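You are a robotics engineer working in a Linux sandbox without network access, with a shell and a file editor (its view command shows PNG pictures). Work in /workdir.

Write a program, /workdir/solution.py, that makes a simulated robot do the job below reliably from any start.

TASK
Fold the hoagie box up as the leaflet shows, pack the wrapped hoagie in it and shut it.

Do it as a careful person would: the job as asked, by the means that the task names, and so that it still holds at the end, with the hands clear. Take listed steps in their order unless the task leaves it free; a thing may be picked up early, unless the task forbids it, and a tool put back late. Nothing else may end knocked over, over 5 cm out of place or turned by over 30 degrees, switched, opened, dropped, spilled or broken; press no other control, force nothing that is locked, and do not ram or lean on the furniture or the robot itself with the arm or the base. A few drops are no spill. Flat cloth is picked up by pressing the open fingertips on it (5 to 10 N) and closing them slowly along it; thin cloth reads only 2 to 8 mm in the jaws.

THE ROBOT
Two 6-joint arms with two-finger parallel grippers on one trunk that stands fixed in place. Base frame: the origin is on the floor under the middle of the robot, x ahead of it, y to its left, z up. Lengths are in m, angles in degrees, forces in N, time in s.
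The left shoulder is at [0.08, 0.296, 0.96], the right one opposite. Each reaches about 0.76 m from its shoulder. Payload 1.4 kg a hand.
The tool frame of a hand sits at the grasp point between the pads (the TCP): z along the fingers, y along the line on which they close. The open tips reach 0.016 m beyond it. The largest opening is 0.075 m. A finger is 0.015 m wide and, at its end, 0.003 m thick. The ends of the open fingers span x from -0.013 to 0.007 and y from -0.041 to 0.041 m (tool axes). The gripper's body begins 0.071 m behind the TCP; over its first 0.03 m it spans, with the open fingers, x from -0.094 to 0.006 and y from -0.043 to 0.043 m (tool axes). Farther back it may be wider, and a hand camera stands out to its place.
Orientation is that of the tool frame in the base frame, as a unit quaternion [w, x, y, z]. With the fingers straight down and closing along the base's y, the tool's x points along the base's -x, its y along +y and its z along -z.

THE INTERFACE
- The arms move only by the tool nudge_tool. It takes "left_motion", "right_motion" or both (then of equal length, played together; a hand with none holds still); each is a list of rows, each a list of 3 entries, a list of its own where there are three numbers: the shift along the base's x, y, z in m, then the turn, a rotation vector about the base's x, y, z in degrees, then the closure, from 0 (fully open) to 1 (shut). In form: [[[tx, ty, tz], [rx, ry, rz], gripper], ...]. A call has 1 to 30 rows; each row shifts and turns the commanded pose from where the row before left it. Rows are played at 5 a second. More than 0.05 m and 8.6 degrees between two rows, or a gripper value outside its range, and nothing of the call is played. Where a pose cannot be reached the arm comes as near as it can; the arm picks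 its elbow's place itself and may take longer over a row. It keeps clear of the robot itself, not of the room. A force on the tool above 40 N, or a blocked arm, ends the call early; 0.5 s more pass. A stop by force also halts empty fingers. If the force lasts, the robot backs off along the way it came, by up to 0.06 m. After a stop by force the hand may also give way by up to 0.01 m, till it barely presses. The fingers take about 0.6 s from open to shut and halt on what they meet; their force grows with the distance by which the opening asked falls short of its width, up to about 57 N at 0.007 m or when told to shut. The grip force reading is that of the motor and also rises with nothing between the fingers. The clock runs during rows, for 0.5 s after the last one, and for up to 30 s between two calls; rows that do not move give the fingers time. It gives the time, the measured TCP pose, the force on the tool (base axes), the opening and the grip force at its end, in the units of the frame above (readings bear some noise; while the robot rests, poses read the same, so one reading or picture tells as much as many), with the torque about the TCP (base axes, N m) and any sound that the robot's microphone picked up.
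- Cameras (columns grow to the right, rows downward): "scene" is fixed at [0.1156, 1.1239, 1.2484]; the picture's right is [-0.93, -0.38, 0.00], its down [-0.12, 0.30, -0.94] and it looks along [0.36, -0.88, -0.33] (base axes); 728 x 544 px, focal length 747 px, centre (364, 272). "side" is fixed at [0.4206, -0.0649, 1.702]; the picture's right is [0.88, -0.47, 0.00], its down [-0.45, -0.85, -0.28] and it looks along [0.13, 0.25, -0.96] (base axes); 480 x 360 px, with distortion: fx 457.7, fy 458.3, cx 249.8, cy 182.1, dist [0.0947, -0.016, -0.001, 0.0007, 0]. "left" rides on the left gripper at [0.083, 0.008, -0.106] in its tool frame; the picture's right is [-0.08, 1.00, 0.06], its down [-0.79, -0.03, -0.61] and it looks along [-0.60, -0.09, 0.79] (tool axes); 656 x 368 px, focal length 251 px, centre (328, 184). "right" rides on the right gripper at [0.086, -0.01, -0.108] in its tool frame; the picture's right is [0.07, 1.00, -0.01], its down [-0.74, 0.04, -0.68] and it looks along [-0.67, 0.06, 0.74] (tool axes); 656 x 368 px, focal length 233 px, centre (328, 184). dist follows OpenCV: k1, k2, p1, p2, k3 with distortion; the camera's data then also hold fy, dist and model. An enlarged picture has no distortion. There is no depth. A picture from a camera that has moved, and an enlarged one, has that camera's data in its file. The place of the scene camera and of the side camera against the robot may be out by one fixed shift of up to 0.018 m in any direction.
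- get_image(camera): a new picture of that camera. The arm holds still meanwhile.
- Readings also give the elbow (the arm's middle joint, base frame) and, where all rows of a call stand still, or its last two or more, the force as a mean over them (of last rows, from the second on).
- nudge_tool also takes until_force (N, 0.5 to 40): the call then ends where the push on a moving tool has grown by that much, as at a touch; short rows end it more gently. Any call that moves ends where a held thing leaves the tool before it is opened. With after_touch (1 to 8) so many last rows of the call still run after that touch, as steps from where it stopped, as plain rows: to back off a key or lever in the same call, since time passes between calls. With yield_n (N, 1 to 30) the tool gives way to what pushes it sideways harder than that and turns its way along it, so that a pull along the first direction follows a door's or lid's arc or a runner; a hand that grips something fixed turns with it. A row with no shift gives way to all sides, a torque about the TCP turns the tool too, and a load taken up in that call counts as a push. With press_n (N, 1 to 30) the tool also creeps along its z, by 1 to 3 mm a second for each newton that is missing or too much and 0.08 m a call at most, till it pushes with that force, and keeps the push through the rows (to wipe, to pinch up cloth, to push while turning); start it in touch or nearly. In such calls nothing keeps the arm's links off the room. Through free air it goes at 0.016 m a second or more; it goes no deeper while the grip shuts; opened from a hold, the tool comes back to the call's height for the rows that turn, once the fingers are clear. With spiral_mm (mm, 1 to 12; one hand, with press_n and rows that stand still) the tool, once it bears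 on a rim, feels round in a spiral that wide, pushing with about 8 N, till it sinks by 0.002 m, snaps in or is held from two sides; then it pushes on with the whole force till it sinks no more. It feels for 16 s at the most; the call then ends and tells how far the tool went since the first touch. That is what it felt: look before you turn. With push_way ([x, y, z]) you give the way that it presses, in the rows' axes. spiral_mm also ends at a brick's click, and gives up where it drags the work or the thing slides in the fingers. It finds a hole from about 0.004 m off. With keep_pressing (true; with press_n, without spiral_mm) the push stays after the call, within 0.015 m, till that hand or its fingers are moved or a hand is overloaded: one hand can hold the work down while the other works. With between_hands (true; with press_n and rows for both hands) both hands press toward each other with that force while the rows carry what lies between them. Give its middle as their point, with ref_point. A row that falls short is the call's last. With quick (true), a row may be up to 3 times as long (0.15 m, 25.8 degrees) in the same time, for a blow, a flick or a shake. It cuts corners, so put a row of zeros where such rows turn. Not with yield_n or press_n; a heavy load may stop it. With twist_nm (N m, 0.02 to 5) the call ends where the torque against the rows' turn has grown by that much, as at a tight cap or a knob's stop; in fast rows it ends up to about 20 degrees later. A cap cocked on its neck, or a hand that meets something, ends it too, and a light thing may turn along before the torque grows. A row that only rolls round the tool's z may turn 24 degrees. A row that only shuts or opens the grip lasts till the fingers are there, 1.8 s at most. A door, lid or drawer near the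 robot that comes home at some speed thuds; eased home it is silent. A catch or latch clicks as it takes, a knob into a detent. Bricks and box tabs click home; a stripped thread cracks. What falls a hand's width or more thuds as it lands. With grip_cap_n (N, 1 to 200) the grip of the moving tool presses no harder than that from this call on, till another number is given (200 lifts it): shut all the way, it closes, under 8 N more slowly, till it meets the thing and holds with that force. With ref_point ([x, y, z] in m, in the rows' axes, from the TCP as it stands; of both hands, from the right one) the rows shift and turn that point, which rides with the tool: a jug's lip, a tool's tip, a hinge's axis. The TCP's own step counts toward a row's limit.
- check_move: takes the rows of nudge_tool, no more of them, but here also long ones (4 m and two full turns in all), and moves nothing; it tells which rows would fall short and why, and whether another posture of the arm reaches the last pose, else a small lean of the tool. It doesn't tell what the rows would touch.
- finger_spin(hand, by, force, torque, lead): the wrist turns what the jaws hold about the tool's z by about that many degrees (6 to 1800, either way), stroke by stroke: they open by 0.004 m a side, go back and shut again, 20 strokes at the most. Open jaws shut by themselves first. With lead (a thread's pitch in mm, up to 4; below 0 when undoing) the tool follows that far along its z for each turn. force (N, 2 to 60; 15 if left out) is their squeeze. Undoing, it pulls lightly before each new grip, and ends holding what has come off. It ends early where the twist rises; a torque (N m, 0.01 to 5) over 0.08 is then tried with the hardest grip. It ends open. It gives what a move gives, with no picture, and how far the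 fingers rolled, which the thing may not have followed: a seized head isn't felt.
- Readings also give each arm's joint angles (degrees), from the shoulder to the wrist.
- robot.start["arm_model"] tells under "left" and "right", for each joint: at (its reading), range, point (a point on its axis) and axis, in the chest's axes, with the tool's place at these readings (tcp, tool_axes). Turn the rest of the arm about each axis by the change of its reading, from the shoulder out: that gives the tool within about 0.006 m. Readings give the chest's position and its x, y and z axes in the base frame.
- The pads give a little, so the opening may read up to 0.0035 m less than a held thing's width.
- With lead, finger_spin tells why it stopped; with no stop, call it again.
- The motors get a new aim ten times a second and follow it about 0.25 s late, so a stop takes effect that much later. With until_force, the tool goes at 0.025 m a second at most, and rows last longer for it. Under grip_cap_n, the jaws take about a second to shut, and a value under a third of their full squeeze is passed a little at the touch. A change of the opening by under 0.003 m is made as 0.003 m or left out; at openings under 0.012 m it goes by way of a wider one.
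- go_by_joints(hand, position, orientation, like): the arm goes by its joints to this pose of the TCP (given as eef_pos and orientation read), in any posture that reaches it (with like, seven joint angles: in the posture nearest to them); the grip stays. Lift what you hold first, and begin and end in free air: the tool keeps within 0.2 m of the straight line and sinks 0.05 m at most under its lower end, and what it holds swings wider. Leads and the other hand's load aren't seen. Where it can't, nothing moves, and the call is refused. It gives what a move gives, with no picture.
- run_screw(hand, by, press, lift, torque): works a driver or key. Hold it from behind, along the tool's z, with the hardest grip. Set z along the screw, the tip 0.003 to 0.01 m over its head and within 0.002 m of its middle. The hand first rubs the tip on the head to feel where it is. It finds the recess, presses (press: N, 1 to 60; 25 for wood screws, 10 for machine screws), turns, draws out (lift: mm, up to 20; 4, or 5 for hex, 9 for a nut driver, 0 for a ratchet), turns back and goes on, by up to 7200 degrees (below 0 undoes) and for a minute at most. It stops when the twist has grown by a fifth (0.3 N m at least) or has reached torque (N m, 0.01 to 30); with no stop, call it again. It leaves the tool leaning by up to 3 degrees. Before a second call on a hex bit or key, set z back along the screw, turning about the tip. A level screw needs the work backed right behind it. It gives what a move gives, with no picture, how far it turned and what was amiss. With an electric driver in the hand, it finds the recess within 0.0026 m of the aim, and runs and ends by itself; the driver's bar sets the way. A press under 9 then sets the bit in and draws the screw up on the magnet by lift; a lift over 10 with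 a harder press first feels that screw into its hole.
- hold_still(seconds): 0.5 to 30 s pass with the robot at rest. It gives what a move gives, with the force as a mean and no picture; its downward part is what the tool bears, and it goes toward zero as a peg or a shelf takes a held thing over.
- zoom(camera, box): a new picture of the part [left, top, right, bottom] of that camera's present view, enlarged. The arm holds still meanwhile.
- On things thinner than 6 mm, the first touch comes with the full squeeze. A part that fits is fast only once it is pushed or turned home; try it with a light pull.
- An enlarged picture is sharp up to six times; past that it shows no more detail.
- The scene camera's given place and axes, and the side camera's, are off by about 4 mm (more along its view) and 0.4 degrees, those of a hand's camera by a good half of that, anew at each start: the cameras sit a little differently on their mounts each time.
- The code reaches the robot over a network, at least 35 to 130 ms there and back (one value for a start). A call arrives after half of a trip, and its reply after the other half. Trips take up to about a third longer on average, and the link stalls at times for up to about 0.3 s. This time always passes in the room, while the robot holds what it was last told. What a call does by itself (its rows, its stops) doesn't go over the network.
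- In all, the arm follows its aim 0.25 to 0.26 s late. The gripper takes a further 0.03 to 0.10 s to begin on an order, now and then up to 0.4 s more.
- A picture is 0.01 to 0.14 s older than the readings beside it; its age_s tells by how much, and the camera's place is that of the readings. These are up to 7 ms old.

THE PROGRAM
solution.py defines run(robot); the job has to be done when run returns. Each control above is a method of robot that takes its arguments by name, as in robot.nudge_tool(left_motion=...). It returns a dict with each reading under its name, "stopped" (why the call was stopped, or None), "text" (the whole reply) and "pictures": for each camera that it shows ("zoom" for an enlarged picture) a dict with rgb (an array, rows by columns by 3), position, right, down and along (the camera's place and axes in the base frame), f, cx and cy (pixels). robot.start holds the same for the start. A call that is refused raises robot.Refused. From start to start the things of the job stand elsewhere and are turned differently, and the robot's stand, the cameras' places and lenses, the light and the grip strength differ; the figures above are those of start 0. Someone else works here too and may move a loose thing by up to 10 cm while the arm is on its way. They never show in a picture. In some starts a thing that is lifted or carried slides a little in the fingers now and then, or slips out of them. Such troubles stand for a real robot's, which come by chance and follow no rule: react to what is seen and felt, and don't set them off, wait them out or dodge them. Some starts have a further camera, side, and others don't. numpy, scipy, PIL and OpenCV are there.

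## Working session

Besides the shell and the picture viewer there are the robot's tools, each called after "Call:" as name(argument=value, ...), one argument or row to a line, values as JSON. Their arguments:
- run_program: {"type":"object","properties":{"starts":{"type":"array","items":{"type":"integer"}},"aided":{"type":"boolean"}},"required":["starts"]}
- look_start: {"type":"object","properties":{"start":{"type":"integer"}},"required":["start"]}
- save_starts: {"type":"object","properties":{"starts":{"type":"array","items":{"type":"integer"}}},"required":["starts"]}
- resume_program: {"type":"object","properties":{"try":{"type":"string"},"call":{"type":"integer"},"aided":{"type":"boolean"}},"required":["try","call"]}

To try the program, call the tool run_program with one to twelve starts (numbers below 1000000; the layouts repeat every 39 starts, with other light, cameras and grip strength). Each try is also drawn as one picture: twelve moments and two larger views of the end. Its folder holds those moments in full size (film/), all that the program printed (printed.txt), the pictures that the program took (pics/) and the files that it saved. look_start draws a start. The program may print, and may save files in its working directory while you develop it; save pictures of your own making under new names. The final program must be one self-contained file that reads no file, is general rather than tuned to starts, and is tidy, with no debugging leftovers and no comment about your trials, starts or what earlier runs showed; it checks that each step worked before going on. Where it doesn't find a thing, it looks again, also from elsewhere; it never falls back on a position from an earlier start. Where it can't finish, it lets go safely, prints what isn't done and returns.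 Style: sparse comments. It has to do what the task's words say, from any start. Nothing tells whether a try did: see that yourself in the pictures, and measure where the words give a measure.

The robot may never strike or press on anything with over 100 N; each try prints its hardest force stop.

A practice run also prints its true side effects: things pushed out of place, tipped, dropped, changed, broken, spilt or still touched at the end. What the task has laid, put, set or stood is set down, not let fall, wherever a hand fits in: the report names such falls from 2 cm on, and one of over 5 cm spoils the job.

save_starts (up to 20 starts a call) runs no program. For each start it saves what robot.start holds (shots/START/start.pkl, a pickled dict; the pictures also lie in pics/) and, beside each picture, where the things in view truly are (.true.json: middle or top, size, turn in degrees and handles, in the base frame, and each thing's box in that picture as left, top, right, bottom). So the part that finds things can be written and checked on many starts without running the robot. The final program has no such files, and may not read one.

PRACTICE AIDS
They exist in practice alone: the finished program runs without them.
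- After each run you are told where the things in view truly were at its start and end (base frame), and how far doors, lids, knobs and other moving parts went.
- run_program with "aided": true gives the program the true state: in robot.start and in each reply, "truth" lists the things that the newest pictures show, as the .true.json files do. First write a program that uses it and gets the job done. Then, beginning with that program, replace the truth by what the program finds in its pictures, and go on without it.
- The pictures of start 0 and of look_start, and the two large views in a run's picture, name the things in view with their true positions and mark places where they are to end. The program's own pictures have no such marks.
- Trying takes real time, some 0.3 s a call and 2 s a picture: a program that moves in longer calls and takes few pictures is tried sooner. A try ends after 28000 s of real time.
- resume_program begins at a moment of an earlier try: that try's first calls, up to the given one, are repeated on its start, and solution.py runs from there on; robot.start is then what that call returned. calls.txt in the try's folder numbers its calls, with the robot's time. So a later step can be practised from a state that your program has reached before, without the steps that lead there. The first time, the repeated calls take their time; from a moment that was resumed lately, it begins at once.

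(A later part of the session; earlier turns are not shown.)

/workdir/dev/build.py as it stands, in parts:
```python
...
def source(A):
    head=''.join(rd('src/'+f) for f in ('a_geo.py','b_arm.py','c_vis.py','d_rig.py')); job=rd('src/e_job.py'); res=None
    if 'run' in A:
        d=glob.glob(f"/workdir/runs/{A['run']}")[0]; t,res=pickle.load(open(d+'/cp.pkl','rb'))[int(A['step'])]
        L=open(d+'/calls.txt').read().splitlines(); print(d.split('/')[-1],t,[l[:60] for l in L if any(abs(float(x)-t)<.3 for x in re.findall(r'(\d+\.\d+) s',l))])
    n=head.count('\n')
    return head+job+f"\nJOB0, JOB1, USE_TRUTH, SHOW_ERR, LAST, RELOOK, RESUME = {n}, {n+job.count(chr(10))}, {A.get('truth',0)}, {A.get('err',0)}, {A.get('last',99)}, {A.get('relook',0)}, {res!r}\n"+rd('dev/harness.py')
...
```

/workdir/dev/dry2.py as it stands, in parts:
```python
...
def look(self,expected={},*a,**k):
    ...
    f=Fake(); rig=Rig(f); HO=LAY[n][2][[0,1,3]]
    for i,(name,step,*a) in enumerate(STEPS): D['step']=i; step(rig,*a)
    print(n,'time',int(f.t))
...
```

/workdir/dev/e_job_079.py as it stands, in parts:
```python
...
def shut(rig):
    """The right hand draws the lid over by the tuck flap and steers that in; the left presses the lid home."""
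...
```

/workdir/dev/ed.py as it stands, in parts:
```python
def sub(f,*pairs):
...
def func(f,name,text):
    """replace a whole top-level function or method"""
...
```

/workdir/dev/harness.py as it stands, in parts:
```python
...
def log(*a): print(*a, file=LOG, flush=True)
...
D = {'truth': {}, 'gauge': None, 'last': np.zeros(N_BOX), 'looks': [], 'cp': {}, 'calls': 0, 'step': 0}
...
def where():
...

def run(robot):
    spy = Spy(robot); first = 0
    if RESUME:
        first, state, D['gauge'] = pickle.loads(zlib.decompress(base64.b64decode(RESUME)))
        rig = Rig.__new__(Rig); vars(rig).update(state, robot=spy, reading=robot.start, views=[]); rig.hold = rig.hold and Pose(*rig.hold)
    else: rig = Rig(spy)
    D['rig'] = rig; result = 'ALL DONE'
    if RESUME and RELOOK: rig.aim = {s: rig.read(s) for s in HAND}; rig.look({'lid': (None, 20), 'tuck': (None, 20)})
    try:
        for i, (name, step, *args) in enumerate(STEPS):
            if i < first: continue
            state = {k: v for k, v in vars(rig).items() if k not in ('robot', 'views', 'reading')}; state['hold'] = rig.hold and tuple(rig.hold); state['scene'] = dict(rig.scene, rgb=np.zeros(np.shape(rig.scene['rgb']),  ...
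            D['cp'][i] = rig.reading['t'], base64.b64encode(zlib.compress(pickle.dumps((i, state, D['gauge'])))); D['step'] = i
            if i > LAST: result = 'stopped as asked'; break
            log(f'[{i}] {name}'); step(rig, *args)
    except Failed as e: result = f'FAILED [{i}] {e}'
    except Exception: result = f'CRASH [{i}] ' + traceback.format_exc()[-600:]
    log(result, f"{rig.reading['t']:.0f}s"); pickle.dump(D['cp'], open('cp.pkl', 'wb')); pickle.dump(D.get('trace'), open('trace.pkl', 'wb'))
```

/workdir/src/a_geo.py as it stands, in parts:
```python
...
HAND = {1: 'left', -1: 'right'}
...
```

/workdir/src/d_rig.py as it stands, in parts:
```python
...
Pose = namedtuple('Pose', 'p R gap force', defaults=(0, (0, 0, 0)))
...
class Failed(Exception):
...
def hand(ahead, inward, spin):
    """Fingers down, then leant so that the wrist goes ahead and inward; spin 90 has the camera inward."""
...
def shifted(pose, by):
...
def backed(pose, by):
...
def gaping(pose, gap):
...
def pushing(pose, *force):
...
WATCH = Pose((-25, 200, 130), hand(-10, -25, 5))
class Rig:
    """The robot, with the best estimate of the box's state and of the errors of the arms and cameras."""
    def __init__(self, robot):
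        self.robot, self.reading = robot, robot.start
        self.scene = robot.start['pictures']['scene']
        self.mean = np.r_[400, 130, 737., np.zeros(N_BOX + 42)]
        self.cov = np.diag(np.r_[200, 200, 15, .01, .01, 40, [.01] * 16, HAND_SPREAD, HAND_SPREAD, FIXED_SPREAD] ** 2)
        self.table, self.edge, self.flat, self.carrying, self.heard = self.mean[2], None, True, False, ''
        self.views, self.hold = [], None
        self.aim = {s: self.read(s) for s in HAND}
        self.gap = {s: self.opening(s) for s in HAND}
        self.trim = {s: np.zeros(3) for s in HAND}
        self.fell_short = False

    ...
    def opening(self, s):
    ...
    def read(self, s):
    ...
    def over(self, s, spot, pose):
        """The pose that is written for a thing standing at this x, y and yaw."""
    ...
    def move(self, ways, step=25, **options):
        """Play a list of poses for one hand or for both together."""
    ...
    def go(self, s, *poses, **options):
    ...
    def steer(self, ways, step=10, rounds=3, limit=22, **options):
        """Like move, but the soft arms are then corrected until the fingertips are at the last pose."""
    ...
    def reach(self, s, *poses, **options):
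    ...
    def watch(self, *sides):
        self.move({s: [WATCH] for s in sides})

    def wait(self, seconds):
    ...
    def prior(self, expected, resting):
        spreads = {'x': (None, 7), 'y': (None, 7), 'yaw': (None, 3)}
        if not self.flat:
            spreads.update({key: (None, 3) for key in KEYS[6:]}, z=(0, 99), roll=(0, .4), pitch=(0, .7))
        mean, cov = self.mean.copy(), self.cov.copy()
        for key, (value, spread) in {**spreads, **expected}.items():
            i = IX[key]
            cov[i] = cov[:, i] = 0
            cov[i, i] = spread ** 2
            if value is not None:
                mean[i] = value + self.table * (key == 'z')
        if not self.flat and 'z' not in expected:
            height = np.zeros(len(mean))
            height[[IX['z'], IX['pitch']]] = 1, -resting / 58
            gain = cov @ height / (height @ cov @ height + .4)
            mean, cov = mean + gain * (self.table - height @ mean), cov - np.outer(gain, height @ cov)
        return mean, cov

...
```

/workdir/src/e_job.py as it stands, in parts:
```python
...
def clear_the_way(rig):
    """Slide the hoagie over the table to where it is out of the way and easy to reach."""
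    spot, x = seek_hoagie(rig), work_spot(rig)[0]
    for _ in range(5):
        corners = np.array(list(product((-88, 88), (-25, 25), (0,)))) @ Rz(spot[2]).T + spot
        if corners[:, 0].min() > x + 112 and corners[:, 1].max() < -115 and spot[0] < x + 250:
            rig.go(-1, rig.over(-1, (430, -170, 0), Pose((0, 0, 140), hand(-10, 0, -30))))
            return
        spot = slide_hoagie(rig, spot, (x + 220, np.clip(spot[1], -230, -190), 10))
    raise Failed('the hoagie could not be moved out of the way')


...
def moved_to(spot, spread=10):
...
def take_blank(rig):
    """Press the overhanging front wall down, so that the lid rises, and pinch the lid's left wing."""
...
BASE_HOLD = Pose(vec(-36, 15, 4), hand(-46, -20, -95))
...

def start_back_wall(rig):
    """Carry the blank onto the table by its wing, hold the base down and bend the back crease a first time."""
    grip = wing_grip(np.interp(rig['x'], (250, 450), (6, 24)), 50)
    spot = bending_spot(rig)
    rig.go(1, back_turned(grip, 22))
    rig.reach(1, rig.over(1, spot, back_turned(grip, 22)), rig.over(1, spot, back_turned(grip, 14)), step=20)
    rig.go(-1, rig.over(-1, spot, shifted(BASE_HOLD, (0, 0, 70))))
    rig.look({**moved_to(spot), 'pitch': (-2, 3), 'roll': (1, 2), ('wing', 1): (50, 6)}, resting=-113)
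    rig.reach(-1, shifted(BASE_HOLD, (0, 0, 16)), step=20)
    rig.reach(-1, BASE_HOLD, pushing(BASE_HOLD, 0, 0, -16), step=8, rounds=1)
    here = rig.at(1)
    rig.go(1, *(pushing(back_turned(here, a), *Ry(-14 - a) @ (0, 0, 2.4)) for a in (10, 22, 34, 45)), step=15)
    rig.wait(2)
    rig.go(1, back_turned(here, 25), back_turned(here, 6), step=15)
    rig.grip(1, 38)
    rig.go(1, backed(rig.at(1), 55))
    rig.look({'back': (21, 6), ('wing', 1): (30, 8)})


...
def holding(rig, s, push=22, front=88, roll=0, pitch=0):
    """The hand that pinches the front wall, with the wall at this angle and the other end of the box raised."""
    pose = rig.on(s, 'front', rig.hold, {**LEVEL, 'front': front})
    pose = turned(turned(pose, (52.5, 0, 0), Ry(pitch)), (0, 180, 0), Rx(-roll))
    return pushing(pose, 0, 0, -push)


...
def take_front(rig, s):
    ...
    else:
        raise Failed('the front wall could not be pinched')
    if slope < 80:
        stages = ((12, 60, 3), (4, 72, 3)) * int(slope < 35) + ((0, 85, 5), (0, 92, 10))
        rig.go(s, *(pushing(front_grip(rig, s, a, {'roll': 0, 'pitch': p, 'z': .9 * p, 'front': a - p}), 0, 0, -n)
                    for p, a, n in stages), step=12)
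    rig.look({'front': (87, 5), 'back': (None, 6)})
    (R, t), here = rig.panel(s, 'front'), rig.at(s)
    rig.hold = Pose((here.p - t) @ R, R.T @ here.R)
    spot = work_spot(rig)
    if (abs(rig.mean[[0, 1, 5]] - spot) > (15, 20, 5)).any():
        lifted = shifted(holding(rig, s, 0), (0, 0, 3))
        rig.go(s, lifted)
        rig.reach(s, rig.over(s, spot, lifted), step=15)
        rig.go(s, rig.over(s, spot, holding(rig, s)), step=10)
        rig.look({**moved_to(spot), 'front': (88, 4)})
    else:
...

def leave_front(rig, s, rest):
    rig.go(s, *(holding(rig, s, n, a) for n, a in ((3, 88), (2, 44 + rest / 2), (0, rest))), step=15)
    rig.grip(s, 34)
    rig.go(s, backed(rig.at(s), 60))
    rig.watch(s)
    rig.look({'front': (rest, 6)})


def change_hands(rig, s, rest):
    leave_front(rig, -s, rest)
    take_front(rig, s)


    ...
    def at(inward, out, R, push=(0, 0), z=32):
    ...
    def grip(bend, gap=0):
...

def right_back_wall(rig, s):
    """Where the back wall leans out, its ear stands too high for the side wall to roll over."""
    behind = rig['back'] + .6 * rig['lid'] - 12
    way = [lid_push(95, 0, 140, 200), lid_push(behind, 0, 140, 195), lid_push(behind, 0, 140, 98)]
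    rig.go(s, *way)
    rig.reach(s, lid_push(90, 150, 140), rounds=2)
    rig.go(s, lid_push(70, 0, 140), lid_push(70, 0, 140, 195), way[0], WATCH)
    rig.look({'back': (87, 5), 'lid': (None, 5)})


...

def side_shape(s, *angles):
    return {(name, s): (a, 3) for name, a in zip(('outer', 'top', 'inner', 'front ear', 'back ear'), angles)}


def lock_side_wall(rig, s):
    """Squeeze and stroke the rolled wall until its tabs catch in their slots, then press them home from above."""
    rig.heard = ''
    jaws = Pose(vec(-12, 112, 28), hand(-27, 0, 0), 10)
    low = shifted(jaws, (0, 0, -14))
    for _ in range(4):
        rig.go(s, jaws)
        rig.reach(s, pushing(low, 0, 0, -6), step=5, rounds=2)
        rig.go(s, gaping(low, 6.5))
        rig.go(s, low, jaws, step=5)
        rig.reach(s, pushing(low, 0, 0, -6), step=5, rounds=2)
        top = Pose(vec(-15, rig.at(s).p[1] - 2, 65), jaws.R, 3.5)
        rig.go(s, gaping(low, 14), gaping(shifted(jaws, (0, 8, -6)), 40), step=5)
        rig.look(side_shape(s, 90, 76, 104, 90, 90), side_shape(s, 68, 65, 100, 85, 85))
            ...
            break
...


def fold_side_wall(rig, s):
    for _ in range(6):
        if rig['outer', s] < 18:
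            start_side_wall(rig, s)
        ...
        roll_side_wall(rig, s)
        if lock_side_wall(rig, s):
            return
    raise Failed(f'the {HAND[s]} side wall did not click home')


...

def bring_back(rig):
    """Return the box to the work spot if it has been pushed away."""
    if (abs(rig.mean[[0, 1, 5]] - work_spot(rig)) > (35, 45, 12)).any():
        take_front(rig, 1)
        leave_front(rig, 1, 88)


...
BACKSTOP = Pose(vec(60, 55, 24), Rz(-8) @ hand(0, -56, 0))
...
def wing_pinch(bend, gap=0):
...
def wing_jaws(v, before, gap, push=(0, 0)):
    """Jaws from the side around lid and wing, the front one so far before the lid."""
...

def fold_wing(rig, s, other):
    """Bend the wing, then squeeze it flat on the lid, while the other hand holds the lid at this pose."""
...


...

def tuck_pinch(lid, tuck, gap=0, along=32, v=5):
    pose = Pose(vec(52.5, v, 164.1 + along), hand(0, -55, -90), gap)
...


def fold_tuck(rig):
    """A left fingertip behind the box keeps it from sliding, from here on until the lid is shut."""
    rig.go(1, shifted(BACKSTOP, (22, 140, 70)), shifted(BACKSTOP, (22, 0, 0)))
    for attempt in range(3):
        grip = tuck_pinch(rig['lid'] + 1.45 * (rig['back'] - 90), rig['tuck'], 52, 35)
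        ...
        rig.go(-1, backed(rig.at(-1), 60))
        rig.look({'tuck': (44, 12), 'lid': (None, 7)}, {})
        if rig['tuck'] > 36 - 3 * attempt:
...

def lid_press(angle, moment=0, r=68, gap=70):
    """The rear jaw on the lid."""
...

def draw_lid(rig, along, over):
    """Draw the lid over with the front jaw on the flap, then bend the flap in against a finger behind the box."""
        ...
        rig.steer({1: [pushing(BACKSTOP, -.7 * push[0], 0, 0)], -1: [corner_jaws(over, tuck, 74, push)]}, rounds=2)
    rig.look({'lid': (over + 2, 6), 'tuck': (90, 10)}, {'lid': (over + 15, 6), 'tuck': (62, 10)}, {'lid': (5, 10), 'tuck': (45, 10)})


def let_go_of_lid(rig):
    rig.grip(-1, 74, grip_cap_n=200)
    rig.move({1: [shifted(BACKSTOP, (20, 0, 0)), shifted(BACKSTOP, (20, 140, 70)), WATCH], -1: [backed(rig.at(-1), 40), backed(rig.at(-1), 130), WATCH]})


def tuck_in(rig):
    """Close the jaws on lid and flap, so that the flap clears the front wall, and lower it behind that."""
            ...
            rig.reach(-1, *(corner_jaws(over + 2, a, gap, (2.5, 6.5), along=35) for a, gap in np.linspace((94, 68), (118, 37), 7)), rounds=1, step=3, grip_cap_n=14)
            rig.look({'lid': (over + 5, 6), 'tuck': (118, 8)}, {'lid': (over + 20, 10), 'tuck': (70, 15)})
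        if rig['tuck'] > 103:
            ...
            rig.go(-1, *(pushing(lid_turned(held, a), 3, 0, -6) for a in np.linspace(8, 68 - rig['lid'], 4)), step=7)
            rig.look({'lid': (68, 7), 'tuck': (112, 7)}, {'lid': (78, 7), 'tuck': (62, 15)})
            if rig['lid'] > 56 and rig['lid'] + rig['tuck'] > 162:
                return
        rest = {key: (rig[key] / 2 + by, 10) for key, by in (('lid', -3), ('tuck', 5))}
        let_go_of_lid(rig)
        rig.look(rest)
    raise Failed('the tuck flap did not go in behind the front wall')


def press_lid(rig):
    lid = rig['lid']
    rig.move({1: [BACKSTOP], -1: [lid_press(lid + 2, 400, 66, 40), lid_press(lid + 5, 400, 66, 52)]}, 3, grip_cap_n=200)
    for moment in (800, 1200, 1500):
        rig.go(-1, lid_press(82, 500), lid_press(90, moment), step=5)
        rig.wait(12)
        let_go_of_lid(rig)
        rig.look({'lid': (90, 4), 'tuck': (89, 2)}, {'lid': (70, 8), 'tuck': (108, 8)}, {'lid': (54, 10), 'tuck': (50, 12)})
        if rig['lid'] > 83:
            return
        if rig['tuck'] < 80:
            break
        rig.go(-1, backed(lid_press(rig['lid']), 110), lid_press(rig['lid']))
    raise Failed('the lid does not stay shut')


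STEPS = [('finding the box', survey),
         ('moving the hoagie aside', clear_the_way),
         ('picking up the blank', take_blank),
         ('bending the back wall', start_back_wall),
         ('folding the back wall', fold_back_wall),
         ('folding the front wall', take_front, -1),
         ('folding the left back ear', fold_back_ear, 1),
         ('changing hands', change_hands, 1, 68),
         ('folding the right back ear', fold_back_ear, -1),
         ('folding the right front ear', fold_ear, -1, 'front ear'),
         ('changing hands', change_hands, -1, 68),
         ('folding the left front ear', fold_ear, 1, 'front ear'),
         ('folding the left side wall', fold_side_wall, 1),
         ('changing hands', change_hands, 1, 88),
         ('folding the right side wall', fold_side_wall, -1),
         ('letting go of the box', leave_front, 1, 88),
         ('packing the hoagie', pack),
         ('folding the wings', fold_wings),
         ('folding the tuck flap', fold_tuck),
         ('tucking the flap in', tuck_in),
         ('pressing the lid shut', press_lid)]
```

```bash
cd /workdir && python - <<'E'
import sys,re; sys.path.insert(0,'dev')
from ed import *
sub('d',"self.views, self.hold = [], None","self.views, self.fixed, self.holder, self.hold = [], {}, 0, None",
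"{**spreads, **expected}.items()","{**spreads, **self.fixed, **expected}.items()",
"""        self.move({s: [WATCH] for s in sides})""","""        spot = max(self['x'], 390), self['y'], np.clip(self['yaw'], -15, 15)
        self.move({s: [self.over(s, spot, WATCH)] for s in sides})""")
sub('e','''    rig.go(-1, rig.over(-1, spot, shifted(BASE_HOLD, (0, 0, 70))))
    rig.look({**moved_to(spot), 'pitch': (-2, 3), 'roll': (1, 2), ('wing', 1): (50, 6)}, resting=-113)
    rig.reach(-1, shifted(BASE_HOLD, (0, 0, 16)), step=20)
    rig.reach(-1, BASE_HOLD, pushing(BASE_HOLD, 0, 0, -16), step=8, rounds=1)
''','''    rig.go(-1, rig.over(-1, spot, shifted(BASE_HOLD, (0, 0, 70))))
    rig.look({**moved_to(spot), 'pitch': (-2, 3), 'roll': (1, 2), ('wing', 1): (50, 6)}, resting=-113)
    if not rig.pinches(1):
        raise Failed('the blank slipped out of the fingers')
    hold_base(rig)
''','''def start_back_wall(rig):''','''def hold_base(rig):
    rig.reach(-1, shifted(BASE_HOLD, (0, 0, 70)), shifted(BASE_HOLD, (0, 0, 16)), step=20)
    rig.reach(-1, BASE_HOLD, pushing(BASE_HOLD, 0, 0, -16), step=8, rounds=1)


def start_back_wall(rig):''',
'''    for _ in range(5):
        now = rig['back']
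''','''    if rig['back'] + .6 * rig['lid'] < 10:
        take_blank(rig)
        start_back_wall(rig)
    else:
        hold_base(rig)
    for _ in range(5):
        now = rig['back']
        if now + .6 * rig['lid'] < 10:
            raise Failed('the back wall fell flat again')
''',
'''    """The hand that pinches the front wall, with the wall at this angle and the other end of the box raised."""
''','''    """The hand that pinches the front wall, with the wall at this angle and the other end of the box raised."""
    if not rig.pinches(s):
        raise Failed('the front wall slipped out of the fingers')
''',
"    rig.hold = Pose((here.p - t) @ R, R.T @ here.R)","    rig.holder, rig.hold = s, Pose((here.p - t) @ R, R.T @ here.R)",
"""        if lock_side_wall(rig, s):
            return""","""        if lock_side_wall(rig, s):
            rig.fixed.update(side_shape(s, 90, 80, 99, 90, 90, spread=1), front=(90, 1.5), back=(90.5, 1.5))
            return""",
"""def side_shape(s, *angles):
    return {(name, s): (a, 3) for""","""def side_shape(s, *angles, spread=3):
    return {(name, s): (a, spread) for""",
"        leave_front(rig, 1, 88)","        leave_front(rig)")
func('e','leave_front','''
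def leave_front(rig):
    s, rest = rig.holder, 88 if rig.fixed else 68
    rig.go(s, *(holding(rig, s, n, a) for n, a in ((3, 88), (2, 44 + rest / 2), (0, rest))), step=15)
    rig.grip(s, 34)
    rig.holder = 0
    rig.go(s, backed(rig.at(s), 60))
    rig.watch(s)
    rig.look({'front': (rest, 6)})
''')
func('e','change_hands','''
def hold_with(rig, s):
    """Have the left hand (1), the right hand (-1) or neither (0) hold the box by its front wall."""
    if rig.holder not in (0, s):
        leave_front(rig)
    if rig.holder != s:
        take_front(rig, s)
''')
func('d','pinch','''
    def pinches(self, s):
        return 1 < self.opening(s) < 6

    def pinch(self, s):
        self.grip(s, 0)
        return self.pinches(s)
''')
s=open('src/e_job.py').read()
a=s.index('def fold_wing('); b=s.index('def tuck_pinch')
s=s[:a]+'''def bend_wing(rig, s):
    rig.go(s, *(pushing(wing_pinch(a), 0, 0, -2) for a in (35, 60, 90, 110, 125)), step=12)
    rig.wait(3)
    rig.go(s, wing_pinch(100), wing_pinch(75))
    rig.grip(s, 30)
    rig.go(s, backed(wing_pinch(75, 30), 45), Pose((10, 165, 135), wing_pinch(45).R, 30), wing_jaws(160, 32, 60))


def squeeze_wings(rig, holds):
    """Squeeze bent wings flat on the lid. A hand for which a pose is given holds the lid there instead."""
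    rig.move({s: [wing_jaws(128, 32, 60)] for s in HAND if s not in holds})
    for way, (inward, down), step in (([wing_jaws(108, 32, 60, (.5, 4)), wing_jaws(86, 28, 60, (-1, 3))], (2.5, 1), 10),
                                      ([wing_jaws(82, 20, 36, (0, 2))], (1.5, 1), 5), ([wing_jaws(82, 8, 10)], (0, 0), 5)):
        rig.move({s: [pushing(holds[s], 0, -inward, -down)] if s in holds else way for s in HAND}, step)


def fold_wings(rig):
    for attempt in range(4):
        bends = {s: rig['wing', s] for s in HAND}
        if min(bends.values()) > 86 - 2 * attempt:
            return
        bring_back(rig)
        flat = [s for s in HAND if bends[s] < 50]
        rig.move({s: [Pose((20, 230, 150), hand(-10, -40, -70), 60),
                      backed(wing_pinch(bends[s], 60), 50) if s in flat else wing_jaws(160, 32, 60)] for s in HAND})
        if flat:
            rig.steer({s: [wing_pinch(bends[s], 60)] for s in flat}, 20, 2)
            if not all([rig.pinch(s) for s in flat]):
                raise Failed('the wings could not be pinched')
            last = flat[-1]
            if -last in flat:
                bend_wing(rig, -last)
            squeeze_wings(rig, {last: wing_pinch(bends[last])})
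            bend_wing(rig, last)
        squeeze_wings(rig, {-s: wing_jaws(82, 8, 10) for s in flat[-1:]})
        rig.wait(4)
        rig.move({s: [wing_jaws(82, 28, 50)] for s in HAND})
        rig.move({s: [wing_jaws(125, 28, 50), wing_jaws(170, 28, 50)] for s in HAND}, 15)
        rig.watch(1, -1)
        rig.look(*({('wing', 1): (a, 10), ('wing', -1): (b, 10), 'lid': (-10, 6)} for a, b in product((96, 62, 10), repeat=2)))
    raise Failed('the wings do not stay folded')


'''+s[b:]
a=s.index('def press_lid(')
s=s[:a]+'''def press_lid(rig):
    """Press the lid home and look along it from both ends."""
    for moment in (900, 1200, 1500):
        rig.go(-1, lid_press(82, 500), lid_press(90, moment), step=5)
        rig.wait(12)
        let_go_of_lid(rig)
        rig.move({s: [Pose((0, 235, 60), hand(0, -55, 0))] for s in HAND})
        look_at_lid(rig, 91, 89, 3)
        rig.watch(1, -1)
        if rig['lid'] + rig['back'] > 175:
            return
        if not tucked(rig):
            break
        rig.go(-1, backed(lid_press(rig['lid']), 110), lid_press(rig['lid']))
    raise Failed('the lid does not stay shut')


def shut_lid(rig):
    if tucked(rig):
        rig.go(-1, backed(lid_press(rig['lid']), 110), lid_press(rig['lid']))
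    else:
        tuck_in(rig)
        lid = rig['lid']
        rig.move({1: [BACKSTOP], -1: [lid_press(lid + 4, 400, 66, 40), lid_press(lid + 7, 400, 66, 52)]}, 3, grip_cap_n=200)
    press_lid(rig)


# ---------------------------------------------------------------- the job

# What is done, the hand that holds the front wall meanwhile, the function and its arguments.
STEPS = [('finding the box', 0, survey),
         ('moving the hoagie aside', 0, clear_the_way),
         ('folding the back wall', 0, fold_back_wall),
         ('folding the front wall', 0, take_front, -1),
         ('folding the left back ear', -1, fold_back_ear, 1),
         ('folding the right back ear', 1, fold_back_ear, -1),
         ('folding the right front ear', 1, fold_ear, -1, 'front ear'),
         ('folding the left front ear', -1, fold_ear, 1, 'front ear'),
         ('folding the left side wall', -1, fold_side_wall, 1),
         ('folding the right side wall', 1, fold_side_wall, -1),
         ('packing the hoagie', 0, pack),
         ('folding the wings', 0, fold_wings),
         ('folding the tuck flap', 0, fold_tuck),
         ('shutting the lid', 0, shut_lid)]


def let_go(rig):
    """Put down what is held and draw both hands away."""
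    if rig.carrying:
        here, rig.carrying = rig.at(-1), False
        rig.go(-1, shifted(here, (0, 0, 14 - here.p[2])), step=8)
    rig.holder, opened = 0, {s: gaping(rig.at(s), min(rig.opening(s) + 28, 75)) for s in HAND}
    rig.move({s: [pose] * 3 for s, pose in opened.items()}, grip_cap_n=200)
    for s in sorted(HAND, key=lambda s: -opened[s].p[2]):
        rig.go(s, backed(opened[s], 60), shifted(backed(opened[s], 60), (0, 50, 40)))
        rig.watch(s)


def perform(rig, holder, step, *args):
    """Do one step; if it goes wrong, let go, look and begin it anew."""
    for attempt in range(3):
        try:
            if attempt:
                let_go(rig)
                if step is not survey:
                    rig.look()
            hold_with(rig, holder)
            return step(rig, *args)
        except Failed:
            if attempt == 2:
                raise


def run(robot):
    rig = Rig(robot)
    for i, (_, *step) in enumerate(STEPS):
        try:
            perform(rig, *step)
        except (Failed, robot.Refused) as reason:
            with suppress(Failed, robot.Refused):
                let_go(rig)
            print(f"Stopped, as {reason}. Not done: {', '.join(name for name, *_ in STEPS[i:])}.")
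            return
    print('The box is folded, packed and shut.')
'''
open('src/e_job.py','w').write(s)
sub('e',"""    rig.look({'lid': (over + 2, 6), 'tuck': (90, 10)}, {'lid': (over + 15, 6), 'tuck': (62, 10)}, {'lid': (5, 10), 'tuck': (45, 10)})""","    look_at_lid(rig, over + 2, 90)",
"rig.look({'lid': (over + 5, 6), 'tuck': (118, 8)}, {'lid': (over + 20, 10), 'tuck': (70, 15)})","look_at_lid(rig, over + 5, 118)",
"rig.look({'lid': (68, 7), 'tuck': (112, 7)}, {'lid': (78, 7), 'tuck': (62, 15)})","look_at_lid(rig, 70, 114)",
"            if rig['lid'] > 56 and rig['lid'] + rig['tuck'] > 162:","            if tucked(rig):",
"""        rest = {key: (rig[key] / 2 + by, 10) for key, by in (('lid', -3), ('tuck', 5))}
        let_go_of_lid(rig)
        rig.look(rest)
""","""        let_go_of_lid(rig)
        look_at_lid(rig, rig['lid'] / 2 - 3, rig['tuck'] / 2 + 5)
        bring_back(rig)
""",
"def draw_lid(",'''def look_at_lid(rig, lid, tuck, spread=7):
    others = ({'lid': (a, 7), 'tuck': (b, 11)} for a, b in product((-5, 15, 35, 55, 72), (42, 75, 108)))
    rig.look({'lid': (lid, spread), 'tuck': (tuck, 1.3 * spread)}, *others)


def tucked(rig):
    return rig['lid'] > 56 and rig['lid'] + rig['tuck'] > 162


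def draw_lid(''',
'''    rig.go(1, shifted(BACKSTOP, (22, 140, 70)), shifted(BACKSTOP, (22, 0, 0)))
    for attempt''','''    bring_back(rig)
    rig.go(1, shifted(BACKSTOP, (22, 140, 70)), shifted(BACKSTOP, (22, 0, 0)))
    for attempt''',"rig.look({'tuck': (44, 12), 'lid': (None, 7)}, {})","rig.look({'tuck': (44, 12), 'lid': (None, 7)})",
"""def fold_side_wall(rig, s):
    for _ in range(6):
""","""def fold_side_wall(rig, s):
    for _ in range(5):
""")
sub('/workdir/dev/harness.py',"for i, (name, step, *args) in enumerate(STEPS):","for i, (name, *args) in enumerate(STEPS):","step(rig, *args)","perform(rig, *args)",
"def run(robot):","""_init = Failed.__init__
def _loud(self, *a): _init(self, *a); log('    RAISE', where(), str(a[0])[:70])
Failed.__init__ = _loud

def run(robot):""")
sub('/workdir/dev/dry2.py',"for i,(name,step,*a) in enumerate(STEPS): D['step']=i; step(rig,*a)","for i,(name,*a) in enumerate(STEPS): D['step']=i; perform(rig,*a)")
E
python dev/dry2.py 8 35 29 | grep -E "^(1 |1[0-3] |[0-9]+ time|Trace|.*Error|  File)" | cut -c1-220; python dev/build.py truth=0 err=1
```

```text
8 time 475
35 time 470
29 time 471
12 fold_tuck:712 [L bend -12 @35]
12 fold_tuck:715 [R bend -6 @35]
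12 fold_tuck:716 [L body/Lid 3 @29] [L body/lw 3 @29]
12 fold_tuck:718 [L body/Lid 1 @29] [L body/lw 2 @29]
12 fold_tuck:721 [L body/Lid 1 @29] [L body/lw 2 @29]
13 draw_lid:759 [L bend -12 @35] [R bend -6 @35]
13 draw_lid:760 [L body/Lid 3 @29] [L body/lw 3 @29]
13 draw_lid:763 [L body/Lid 1 @29] [L body/lw 2 @29]
13 let_go_of_lid:769 [L bend -11 @35]
```

```bash
cd /workdir && python - <<'E'
import sys,re; sys.path.insert(0,'dev')
from ed import *
sub('e',"""    rig.heard = ''
    jaws""","    jaws","""            right_back_wall(rig, s)
        roll""","""            right_back_wall(rig, s)
        if rig['outer', s] < 80:
            rig.heard = ''
        roll""","""def fold_side_wall(rig, s):
    for _ in range(5):
""","""def fold_side_wall(rig, s):
    for _ in range(6):
""")
E
Q=1 python dev/dry2.py 8; python dev/build.py truth=0 err=1
```

```text
8 time 475
```

Call:
run_program(
  starts=[2,4,21,35],
  aided=true,
)

```text
start 2: the program ran to its end; ended at 678 s after 527 calls; force stops 0; side effects: none; picture: runs/089_start2/film.png
truly, at the start (base frame, m): hoagie box middle [0.476, 0.092, 0.746], turned -89.0 degrees; wrapped hoagie middle [0.637, -0.142, 0.767], turned 20.0 degrees; hoagie box inside top [0.48, 0.092, 0.747], turned -89.0 degrees; hoagie box left front ear middle [0.393, 0.227, 0.746], turned to -0.0 degrees (shut 90.0, open 0.0); hoagie box front wall middle [0.393, 0.091, 0.746], turned to -0.0 degrees (shut 90.0, open 0.0); hoagie box left outer wall middle [0.475, 0.239, 0.746], turned to -0.0 degrees (shut 90.0, open 0.0); hoagie box left wall top middle [0.474, 0.272, 0.746], turned to 0.0 degrees (shut 90.0, open 0.0); hoagie box left inner wall middle [0.474, 0.306, 0.746], turned to 0.0 degrees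 (shut 90.0, open 0.0); hoagie box left back ear middle [0.556, 0.228, 0.746], turned to 0.0 degrees (shut 90.0, open 0.0); hoagie box back wall middle [0.559, 0.093, 0.746], turned to -0.0 degrees (shut 90.0, open 0.0); hoagie box right front ear middle [0.396, -0.044, 0.746], turned to -0.0 degrees (shut 90.0, open 0.0); hoagie box right outer wall middle [0.478, -0.054, 0.746], turned to 0.0 degrees (shut 90.0, open 0.0); hoagie box left lid wing middle [0.639, 0.221, 0.746], turned to 0.0 degrees (shut 90.0, open 0.0); hoagie box right wall top middle [0.478, -0.088, 0.746], turned to 0.0 degrees (shut 90.0, open 0.0); hoagie box lid middle [0.641, 0.094, 0.746], turned to -0.0 degrees (shut 90.0, open 0.0); hoagie box right back ear middle [0.559, -0.043, 0.746], turned to 0.0 degrees (shut 90.0, open 0.0)
truly, at the end (base frame, m): hoagie box middle [0.376, 0.001, 0.746], turned -84.0 degrees; wrapped hoagie middle [0.376, 0.008, 0.77], turned 93.0 degrees; hoagie box inside top [0.38, 0.002, 0.747], turned -84.0 degrees; hoagie box right wall top middle [0.388, -0.111, 0.807], turned to 79.9 degrees (shut 90.0, open 0.0); hoagie box left wall top middle [0.364, 0.113, 0.807], turned to 80.2 degrees (shut 90.0, open 0.0); hoagie box right outer wall middle [0.388, -0.114, 0.776], turned to 89.6 degrees (shut 90.0, open 0.0); hoagie box left outer wall middle [0.364, 0.117, 0.776], turned to 89.6 degrees (shut 90.0, open 0.0); hoagie box right lid wing middle [0.386, -0.1, 0.785], turned to 95.8 degrees (shut 90.0, open 0.0); hoagie box right inner wall middle [0.387, -0.107, 0.778], turned to 99.3 degrees (shut 90.0, open 0.0); hoagie box right front ear middle [0.358, -0.114, 0.775], turned to 89.5 degrees (shut 90.0, open 0.0); hoagie box left lid wing middle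 [0.365, 0.103, 0.785], turned to 96.0 degrees (shut 90.0, open 0.0); hoagie box left inner wall middle [0.365, 0.11, 0.778], turned to 99.0 degrees (shut 90.0, open 0.0); hoagie box left front ear middle [0.335, 0.11, 0.775], turned to 89.5 degrees (shut 90.0, open 0.0); hoagie box right back ear middle [0.416, -0.108, 0.774], turned to 89.5 degrees (shut 90.0, open 0.0); hoagie box left back ear middle [0.393, 0.116, 0.774], turned to 89.5 degrees (shut 90.0, open 0.0); hoagie box lid middle [0.376, 0.001, 0.808], turned to 87.6 degrees (shut 90.0, open 0.0)
truly, parts that move: hoagie box left front ear turns from 90 (shut) to 0 (open) degrees: -0 at the start, -0 to 148.9 on the way, 89.5 at the end; hoagie box front wall turns from 90 (shut) to 0 (open) degrees: -0 at the start, -7 to 106.7 on the way, 87 at the end; hoagie box left outer wall turns from 90 (shut) to 0 (open) degrees: -0 at the start, -6.2 to 90 on the way, 89.6 at the end; hoagie box left wall top turns from 90 (shut) to 0 (open) degrees: 0 at the start, -1.6 to 85.9 on the way, 80.2 at the end; hoagie box left inner wall turns from 90 (shut) to 0 (open) degrees: 0 at the start, 0 to 108.6 on the way, 99 at the end; hoagie box left back ear turns from 90 (shut) to 0 (open) degrees: 0 at the start, -76 to 144 on the way, 89.5 at the end; hoagie box back wall turns from 90 (shut) to 0 (open) degrees: -0 at the start, -0.5 to 160.3 on the way, 91.3 at the end; hoagie box right front ear turns from 90 (shut) to 0 (open) degrees: -0 at the start, -0 to 150.6 on the way, 89.5 at the end

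start 4: the program ran to its end; ended at 750 s after 560 calls; force stops 0; side effects: none; picture: runs/089_start4/film.png
truly, at the start (base frame, m): hoagie box middle [0.457, 0.195, 0.747], turned -52.0 degrees; wrapped hoagie middle [0.648, -0.074, 0.768], turned -18.0 degrees; hoagie box inside top [0.46, 0.198, 0.749], turned -52.0 degrees; hoagie box left front ear middle [0.309, 0.251, 0.747], turned to -0.0 degrees (shut 90.0, open 0.0); hoagie box left outer wall middle [0.366, 0.31, 0.747], turned to -0.0 degrees (shut 90.0, open 0.0); hoagie box left wall top middle [0.345, 0.337, 0.747], turned to 0.0 degrees (shut 90.0, open 0.0); hoagie box front wall middle [0.392, 0.144, 0.747], turned to -0.0 degrees (shut 90.0, open 0.0); hoagie box left inner wall middle [0.325, 0.363, 0.747], turned to 0.0 degrees (shut 90.0, open 0.0); hoagie box left back ear middle [0.437, 0.352, 0.747], turned to 0.0 degrees (shut 90.0, open 0.0); hoagie box back wall middle [0.522, 0.247, 0.747], turned to -0.0 degrees (shut 90.0, open 0.0); hoagie box left lid wing middle [0.507, 0.397, 0.747], turned to 0.0 degrees (shut 90.0, open 0.0); hoagie box right front ear middle [0.477, 0.038, 0.747], turned to -0.0 degrees (shut 90.0, open 0.0); hoagie box lid middle [0.586, 0.297, 0.747], turned to -0.0 degrees (shut 90.0, open 0.0); hoagie box right outer wall middle [0.548, 0.08, 0.747], turned to 0.0 degrees (shut 90.0, open 0.0); hoagie box right back ear middle [0.605, 0.14, 0.747], turned to 0.0 degrees (shut 90.0, open 0.0); hoagie box right wall top middle [0.569, 0.054, 0.747], turned to 0.0 degrees (shut 90.0, open 0.0)
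truly, at the end (base frame, m): hoagie box middle [0.387, 0.003, 0.747], turned -84.0 degrees; wrapped hoagie middle [0.391, 0.006, 0.771], turned 93.0 degrees; hoagie box inside top [0.391, 0.003, 0.749], turned -84.0 degrees; hoagie box right wall top middle [0.398, -0.109, 0.809], turned to 81.2 degrees (shut 90.0, open 0.0); hoagie box left wall top middle [0.376, 0.115, 0.809], turned to 80.3 degrees (shut 90.0, open 0.0); hoagie box right outer wall middle [0.398, -0.113, 0.778], turned to 89.6 degrees (shut 90.0, open 0.0); hoagie box left outer wall middle [0.375, 0.118, 0.778], turned to 89.6 degrees (shut 90.0, open 0.0); hoagie box right front ear middle [0.368, -0.112, 0.777], turned to 89.5 degrees (shut 90.0, open 0.0); hoagie box right lid wing middle [0.396, -0.099, 0.788], turned to 95.3 degrees (shut 90.0, open 0.0); hoagie box left front ear middle [0.346, 0.112, 0.777], turned to 89.5 degrees (shut 90.0, open 0.0); hoagie box right inner wall middle [0.397, -0.106, 0.779], turned to 98.0 degrees (shut 90.0, open 0.0); hoagie box left lid wing middle [0.376, 0.103, 0.788], turned to 98.9 degrees (shut 90.0, open 0.0); hoagie box left inner wall middle [0.376, 0.111, 0.779], turned to 98.9 degrees (shut 90.0, open 0.0); hoagie box right back ear middle [0.426, -0.106, 0.776], turned to 89.5 degrees (shut 90.0, open 0.0); hoagie box left back ear middle [0.404, 0.118, 0.776], turned to 89.5 degrees (shut 90.0, open 0.0); hoagie box lid middle [0.387, 0.003, 0.81], turned to 87.1 degrees (shut 90.0, open 0.0)
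truly, parts that move: hoagie box left front ear turns from 90 (shut) to 0 (open) degrees: -0 at the start, -0 to 143.9 on the way, 89.5 at the end; hoagie box left outer wall turns from 90 (shut) to 0 (open) degrees: -0 at the start, -5.4 to 90.3 on the way, 89.6 at the end; hoagie box left wall top turns from 90 (shut) to 0 (open) degrees: 0 at the start, -2.1 to 97.9 on the way, 80.3 at the end; hoagie box front wall turns from 90 (shut) to 0 (open) degrees: -0 at the start, -7.9 to 108.8 on the way, 87.4 at the end; hoagie box left inner wall turns from 90 (shut) to 0 (open) degrees: 0 at the start, 0 to 108.7 on the way, 98.9 at the end; hoagie box left back ear turns from 90 (shut) to 0 (open) degrees: 0 at the start, -76.9 to 149.4 on the way, 89.5 at the end; hoagie box back wall turns from 90 (shut) to 0 (open) degrees: -0 at the start, -0.4 to 160.6 on the way, 91 at the end; hoagie box left lid wing turns from 90 (shut) to 0 (open) degrees: 0 at the start, -12.8 to 167.9 on the way, 98.9 at the end

start 21: the program ran to its end; ended at 728 s after 602 calls; force stops 0; side effects: none; picture: runs/089_start21/film.png
truly, at the start (base frame, m): hoagie box middle [0.353, 0.072, 0.736], turned -82.0 degrees; wrapped hoagie middle [0.535, -0.188, 0.757], turned -20.0 degrees; hoagie box inside top [0.357, 0.073, 0.737], turned -82.0 degrees; hoagie box left outer wall middle [0.332, 0.217, 0.736], turned to -0.0 degrees (shut 90.0, open 0.0); hoagie box left back ear middle [0.415, 0.218, 0.736], turned to 0.0 degrees (shut 90.0, open 0.0); hoagie box back wall middle [0.435, 0.084, 0.736], turned to -0.0 degrees (shut 90.0, open 0.0); hoagie box left wall top middle [0.327, 0.251, 0.736], turned to 0.0 degrees (shut 90.0, open 0.0);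 hoagie box left front ear middle [0.253, 0.195, 0.736], turned to -0.0 degrees (shut 90.0, open 0.0); hoagie box front wall middle [0.271, 0.06, 0.736], turned to -0.0 degrees (shut 90.0, open 0.0); hoagie box left inner wall middle [0.323, 0.284, 0.736], turned to 0.0 degrees (shut 90.0, open 0.0); hoagie box left lid wing middle [0.498, 0.221, 0.736], turned to 0.0 degrees (shut 90.0, open 0.0); hoagie box lid middle [0.516, 0.096, 0.736], turned to -0.0 degrees (shut 90.0, open 0.0); hoagie box right back ear middle [0.453, -0.05, 0.736], turned to 0.0 degrees (shut 90.0, open 0.0); hoagie box right outer wall middle [0.374, -0.073, 0.736], turned to 0.0 degrees (shut 90.0, open 0.0); hoagie box tuck flap middle [0.593, 0.107, 0.736], turned to -0.0 degrees (shut 90.0, open 0.0); hoagie box right front ear middle [0.292, -0.074, 0.736], turned to -0.0 degrees (shut 90.0, open 0.0)
truly, at the end (base frame, m): hoagie box middle [0.384, 0.011, 0.736], turned -88.0 degrees; wrapped hoagie middle [0.385, 0.019, 0.76], turned 91.0 degrees; hoagie box inside top [0.388, 0.012, 0.737], turned -88.0 degrees; hoagie box right wall top middle [0.389, -0.101, 0.797], turned to 80.2 degrees (shut 90.0, open 0.0); hoagie box left wall top middle [0.379, 0.124, 0.797], turned to 80.3 degrees (shut 90.0, open 0.0); hoagie box right outer wall middle [0.389, -0.104, 0.767], turned to 89.6 degrees (shut 90.0, open 0.0); hoagie box right front ear middle [0.359, -0.102, 0.765], turned to 89.5 degrees (shut 90.0, open 0.0); hoagie box right inner wall middle [0.389, -0.097, 0.768], turned to 99.0 degrees (shut 90.0, open 0.0); hoagie box left outer wall middle [0.379, 0.127, 0.767], turned to 89.6 degrees (shut 90.0, open 0.0); hoagie box right lid wing middle [0.39, -0.091, 0.772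], turned to 95.7 degrees (shut 90.0, open 0.0); hoagie box left front ear middle [0.35, 0.123, 0.765], turned to 89.5 degrees (shut 90.0, open 0.0); hoagie box left inner wall middle [0.38, 0.12, 0.768], turned to 98.9 degrees (shut 90.0, open 0.0); hoagie box left lid wing middle [0.381, 0.114, 0.772], turned to 96.0 degrees (shut 90.0, open 0.0); hoagie box right back ear middle [0.418, -0.1, 0.764], turned to 89.5 degrees (shut 90.0, open 0.0); hoagie box left back ear middle [0.408, 0.125, 0.764], turned to 89.5 degrees (shut 90.0, open 0.0); hoagie box lid middle [0.385, 0.011, 0.794], turned to 91.5 degrees (shut 90.0, open 0.0)
truly, parts that move: hoagie box left outer wall turns from 90 (shut) to 0 (open) degrees: -0 at the start, -7.2 to 90.3 on the way, 89.6 at the end; hoagie box left back ear turns from 90 (shut) to 0 (open) degrees: 0 at the start, -75.6 to 144.2 on the way, 89.5 at the end; hoagie box back wall turns from 90 (shut) to 0 (open) degrees: -0 at the start, -2.7 to 160.2 on the way, 91.1 at the end; hoagie box left wall top turns from 90 (shut) to 0 (open) degrees: 0 at the start, -3.1 to 84 on the way, 80.3 at the end; hoagie box left front ear turns from 90 (shut) to 0 (open) degrees: -0 at the start, -0 to 149.5 on the way, 89.5 at the end; hoagie box front wall turns from 90 (shut) to 0 (open) degrees: -0 at the start, -4.5 to 108 on the way, 89.3 at the end; hoagie box left inner wall turns from 90 (shut) to 0 (open) degrees: 0 at the start, 0 to 110.2 on the way, 98.9 at the end; hoagie box left lid wing turns from 90 (shut) to 0 (open) degrees: 0 at the start, -12.4 to 166.9 on the way, 96 at the end

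start 35: the program ran to its end; ended at 756 s after 645 calls; force stops 0; side effects: none; picture: runs/089_start35/film.png
truly, at the start (base frame, m): hoagie box middle [0.494, 0.232, 0.733], turned -87.0 degrees; wrapped hoagie middle [0.702, -0.079, 0.754], turned -12.0 degrees; hoagie box inside top [0.498, 0.232, 0.735], turned -87.0 degrees; hoagie box left front ear middle [0.405, 0.362, 0.733], turned to -0.0 degrees (shut 90.0, open 0.0); hoagie box front wall middle [0.412, 0.227, 0.733], turned to -0.0 degrees (shut 90.0, open 0.0); hoagie box left outer wall middle [0.486, 0.378, 0.733], turned to -0.0 degrees (shut 90.0, open 0.0); hoagie box left wall top middle [0.484, 0.412, 0.733], turned to 0.0 degrees (shut 90.0, open 0.0); hoagie box left inner wall middle [0.483, 0.445, 0.733], turned to 0.0 degrees (shut 90.0, open 0.0); hoagie box right front ear middle [0.42, 0.092, 0.733], turned to -0.0 degrees (shut 90.0, open 0.0); hoagie box left back ear middle [0.568, 0.371, 0.733], turned to 0.0 degrees (shut 90.0, open 0.0); hoagie box back wall middle [0.577, 0.236, 0.733], turned to -0.0 degrees (shut 90.0, open 0.0); hoagie box right outer wall middle [0.502, 0.085, 0.733], turned to 0.0 degrees (shut 90.0, open 0.0); hoagie box right wall top middle [0.504, 0.051, 0.733], turned to 0.0 degrees (shut 90.0, open 0.0); hoagie box left lid wing middle [0.652, 0.367, 0.733], turned to 0.0 degrees (shut 90.0, open 0.0); hoagie box right back ear middle [0.583, 0.101, 0.733], turned to 0.0 degrees (shut 90.0, open 0.0); hoagie box lid middle [0.658, 0.24, 0.733], turned to -0.0 degrees (shut 90.0, open 0.0)
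truly, at the end (base frame, m): hoagie box middle [0.418, 0.008, 0.733], turned -81.0 degrees; wrapped hoagie middle [0.42, 0.011, 0.757], turned 94.0 degrees; hoagie box inside top [0.422, 0.009, 0.735], turned -81.0 degrees; hoagie box right wall top middle [0.435, -0.103, 0.795], turned to 81.0 degrees (shut 90.0, open 0.0); hoagie box left wall top middle [0.401, 0.12, 0.795], turned to 80.7 degrees (shut 90.0, open 0.0); hoagie box right front ear middle [0.405, -0.108, 0.763], turned to 89.5 degrees (shut 90.0, open 0.0); hoagie box right outer wall middle [0.435, -0.106, 0.764], turned to 89.6 degrees (shut 90.0, open 0.0); hoagie box right inner wall middle [0.434, -0.099, 0.765], turned to 98.3 degrees (shut 90.0, open 0.0); hoagie box left front ear middle [0.371, 0.115, 0.763], turned to 89.5 degrees (shut 90.0, open 0.0); hoagie box right lid wing middle [0.435, -0.094, 0.771], turned to 92.7 degrees (shut 90.0, open 0.0); hoagie box left outer wall middle [0.401, 0.123, 0.764], turned to 89.6 degrees (shut 90.0, open 0.0); hoagie box left inner wall middle [0.402, 0.116, 0.765], turned to 98.5 degrees (shut 90.0, open 0.0); hoagie box left lid wing middle [0.405, 0.109, 0.771], turned to 98.5 degrees (shut 90.0, open 0.0); hoagie box right back ear middle [0.464, -0.099, 0.762], turned to 89.5 degrees (shut 90.0, open 0.0); hoagie box left back ear middle [0.43, 0.124, 0.762], turned to 89.5 degrees (shut 90.0, open 0.0); hoagie box lid middle [0.419, 0.009, 0.793], turned to 91.4 degrees (shut 90.0, open 0.0)
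truly, parts that move: hoagie box left front ear turns from 90 (shut) to 0 (open) degrees: -0 at the start, -0 to 148.2 on the way, 89.5 at the end; hoagie box front wall turns from 90 (shut) to 0 (open) degrees: -0 at the start, -7.4 to 107.5 on the way, 85.1 at the end; hoagie box left outer wall turns from 90 (shut) to 0 (open) degrees: -0 at the start, -7.6 to 90 on the way, 89.6 at the end; hoagie box left wall top turns from 90 (shut) to 0 (open) degrees: 0 at the start, -2.8 to 83.4 on the way, 80.7 at the end; hoagie box left inner wall turns from 90 (shut) to 0 (open) degrees: 0 at the start, 0 to 108.5 on the way, 98.5 at the end; hoagie box right front ear turns from 90 (shut) to 0 (open) degrees: -0 at the start, -0 to 143.9 on the way, 89.5 at the end; hoagie box left back ear turns from 90 (shut) to 0 (open) degrees: 0 at the start, -76.1 to 142.9 on the way, 89.5 at the end; hoagie box back wall turns from 90 (shut) to 0 (open) degrees: -0 at the start, -0.6 to 160.4 on the way, 90 at the end
```

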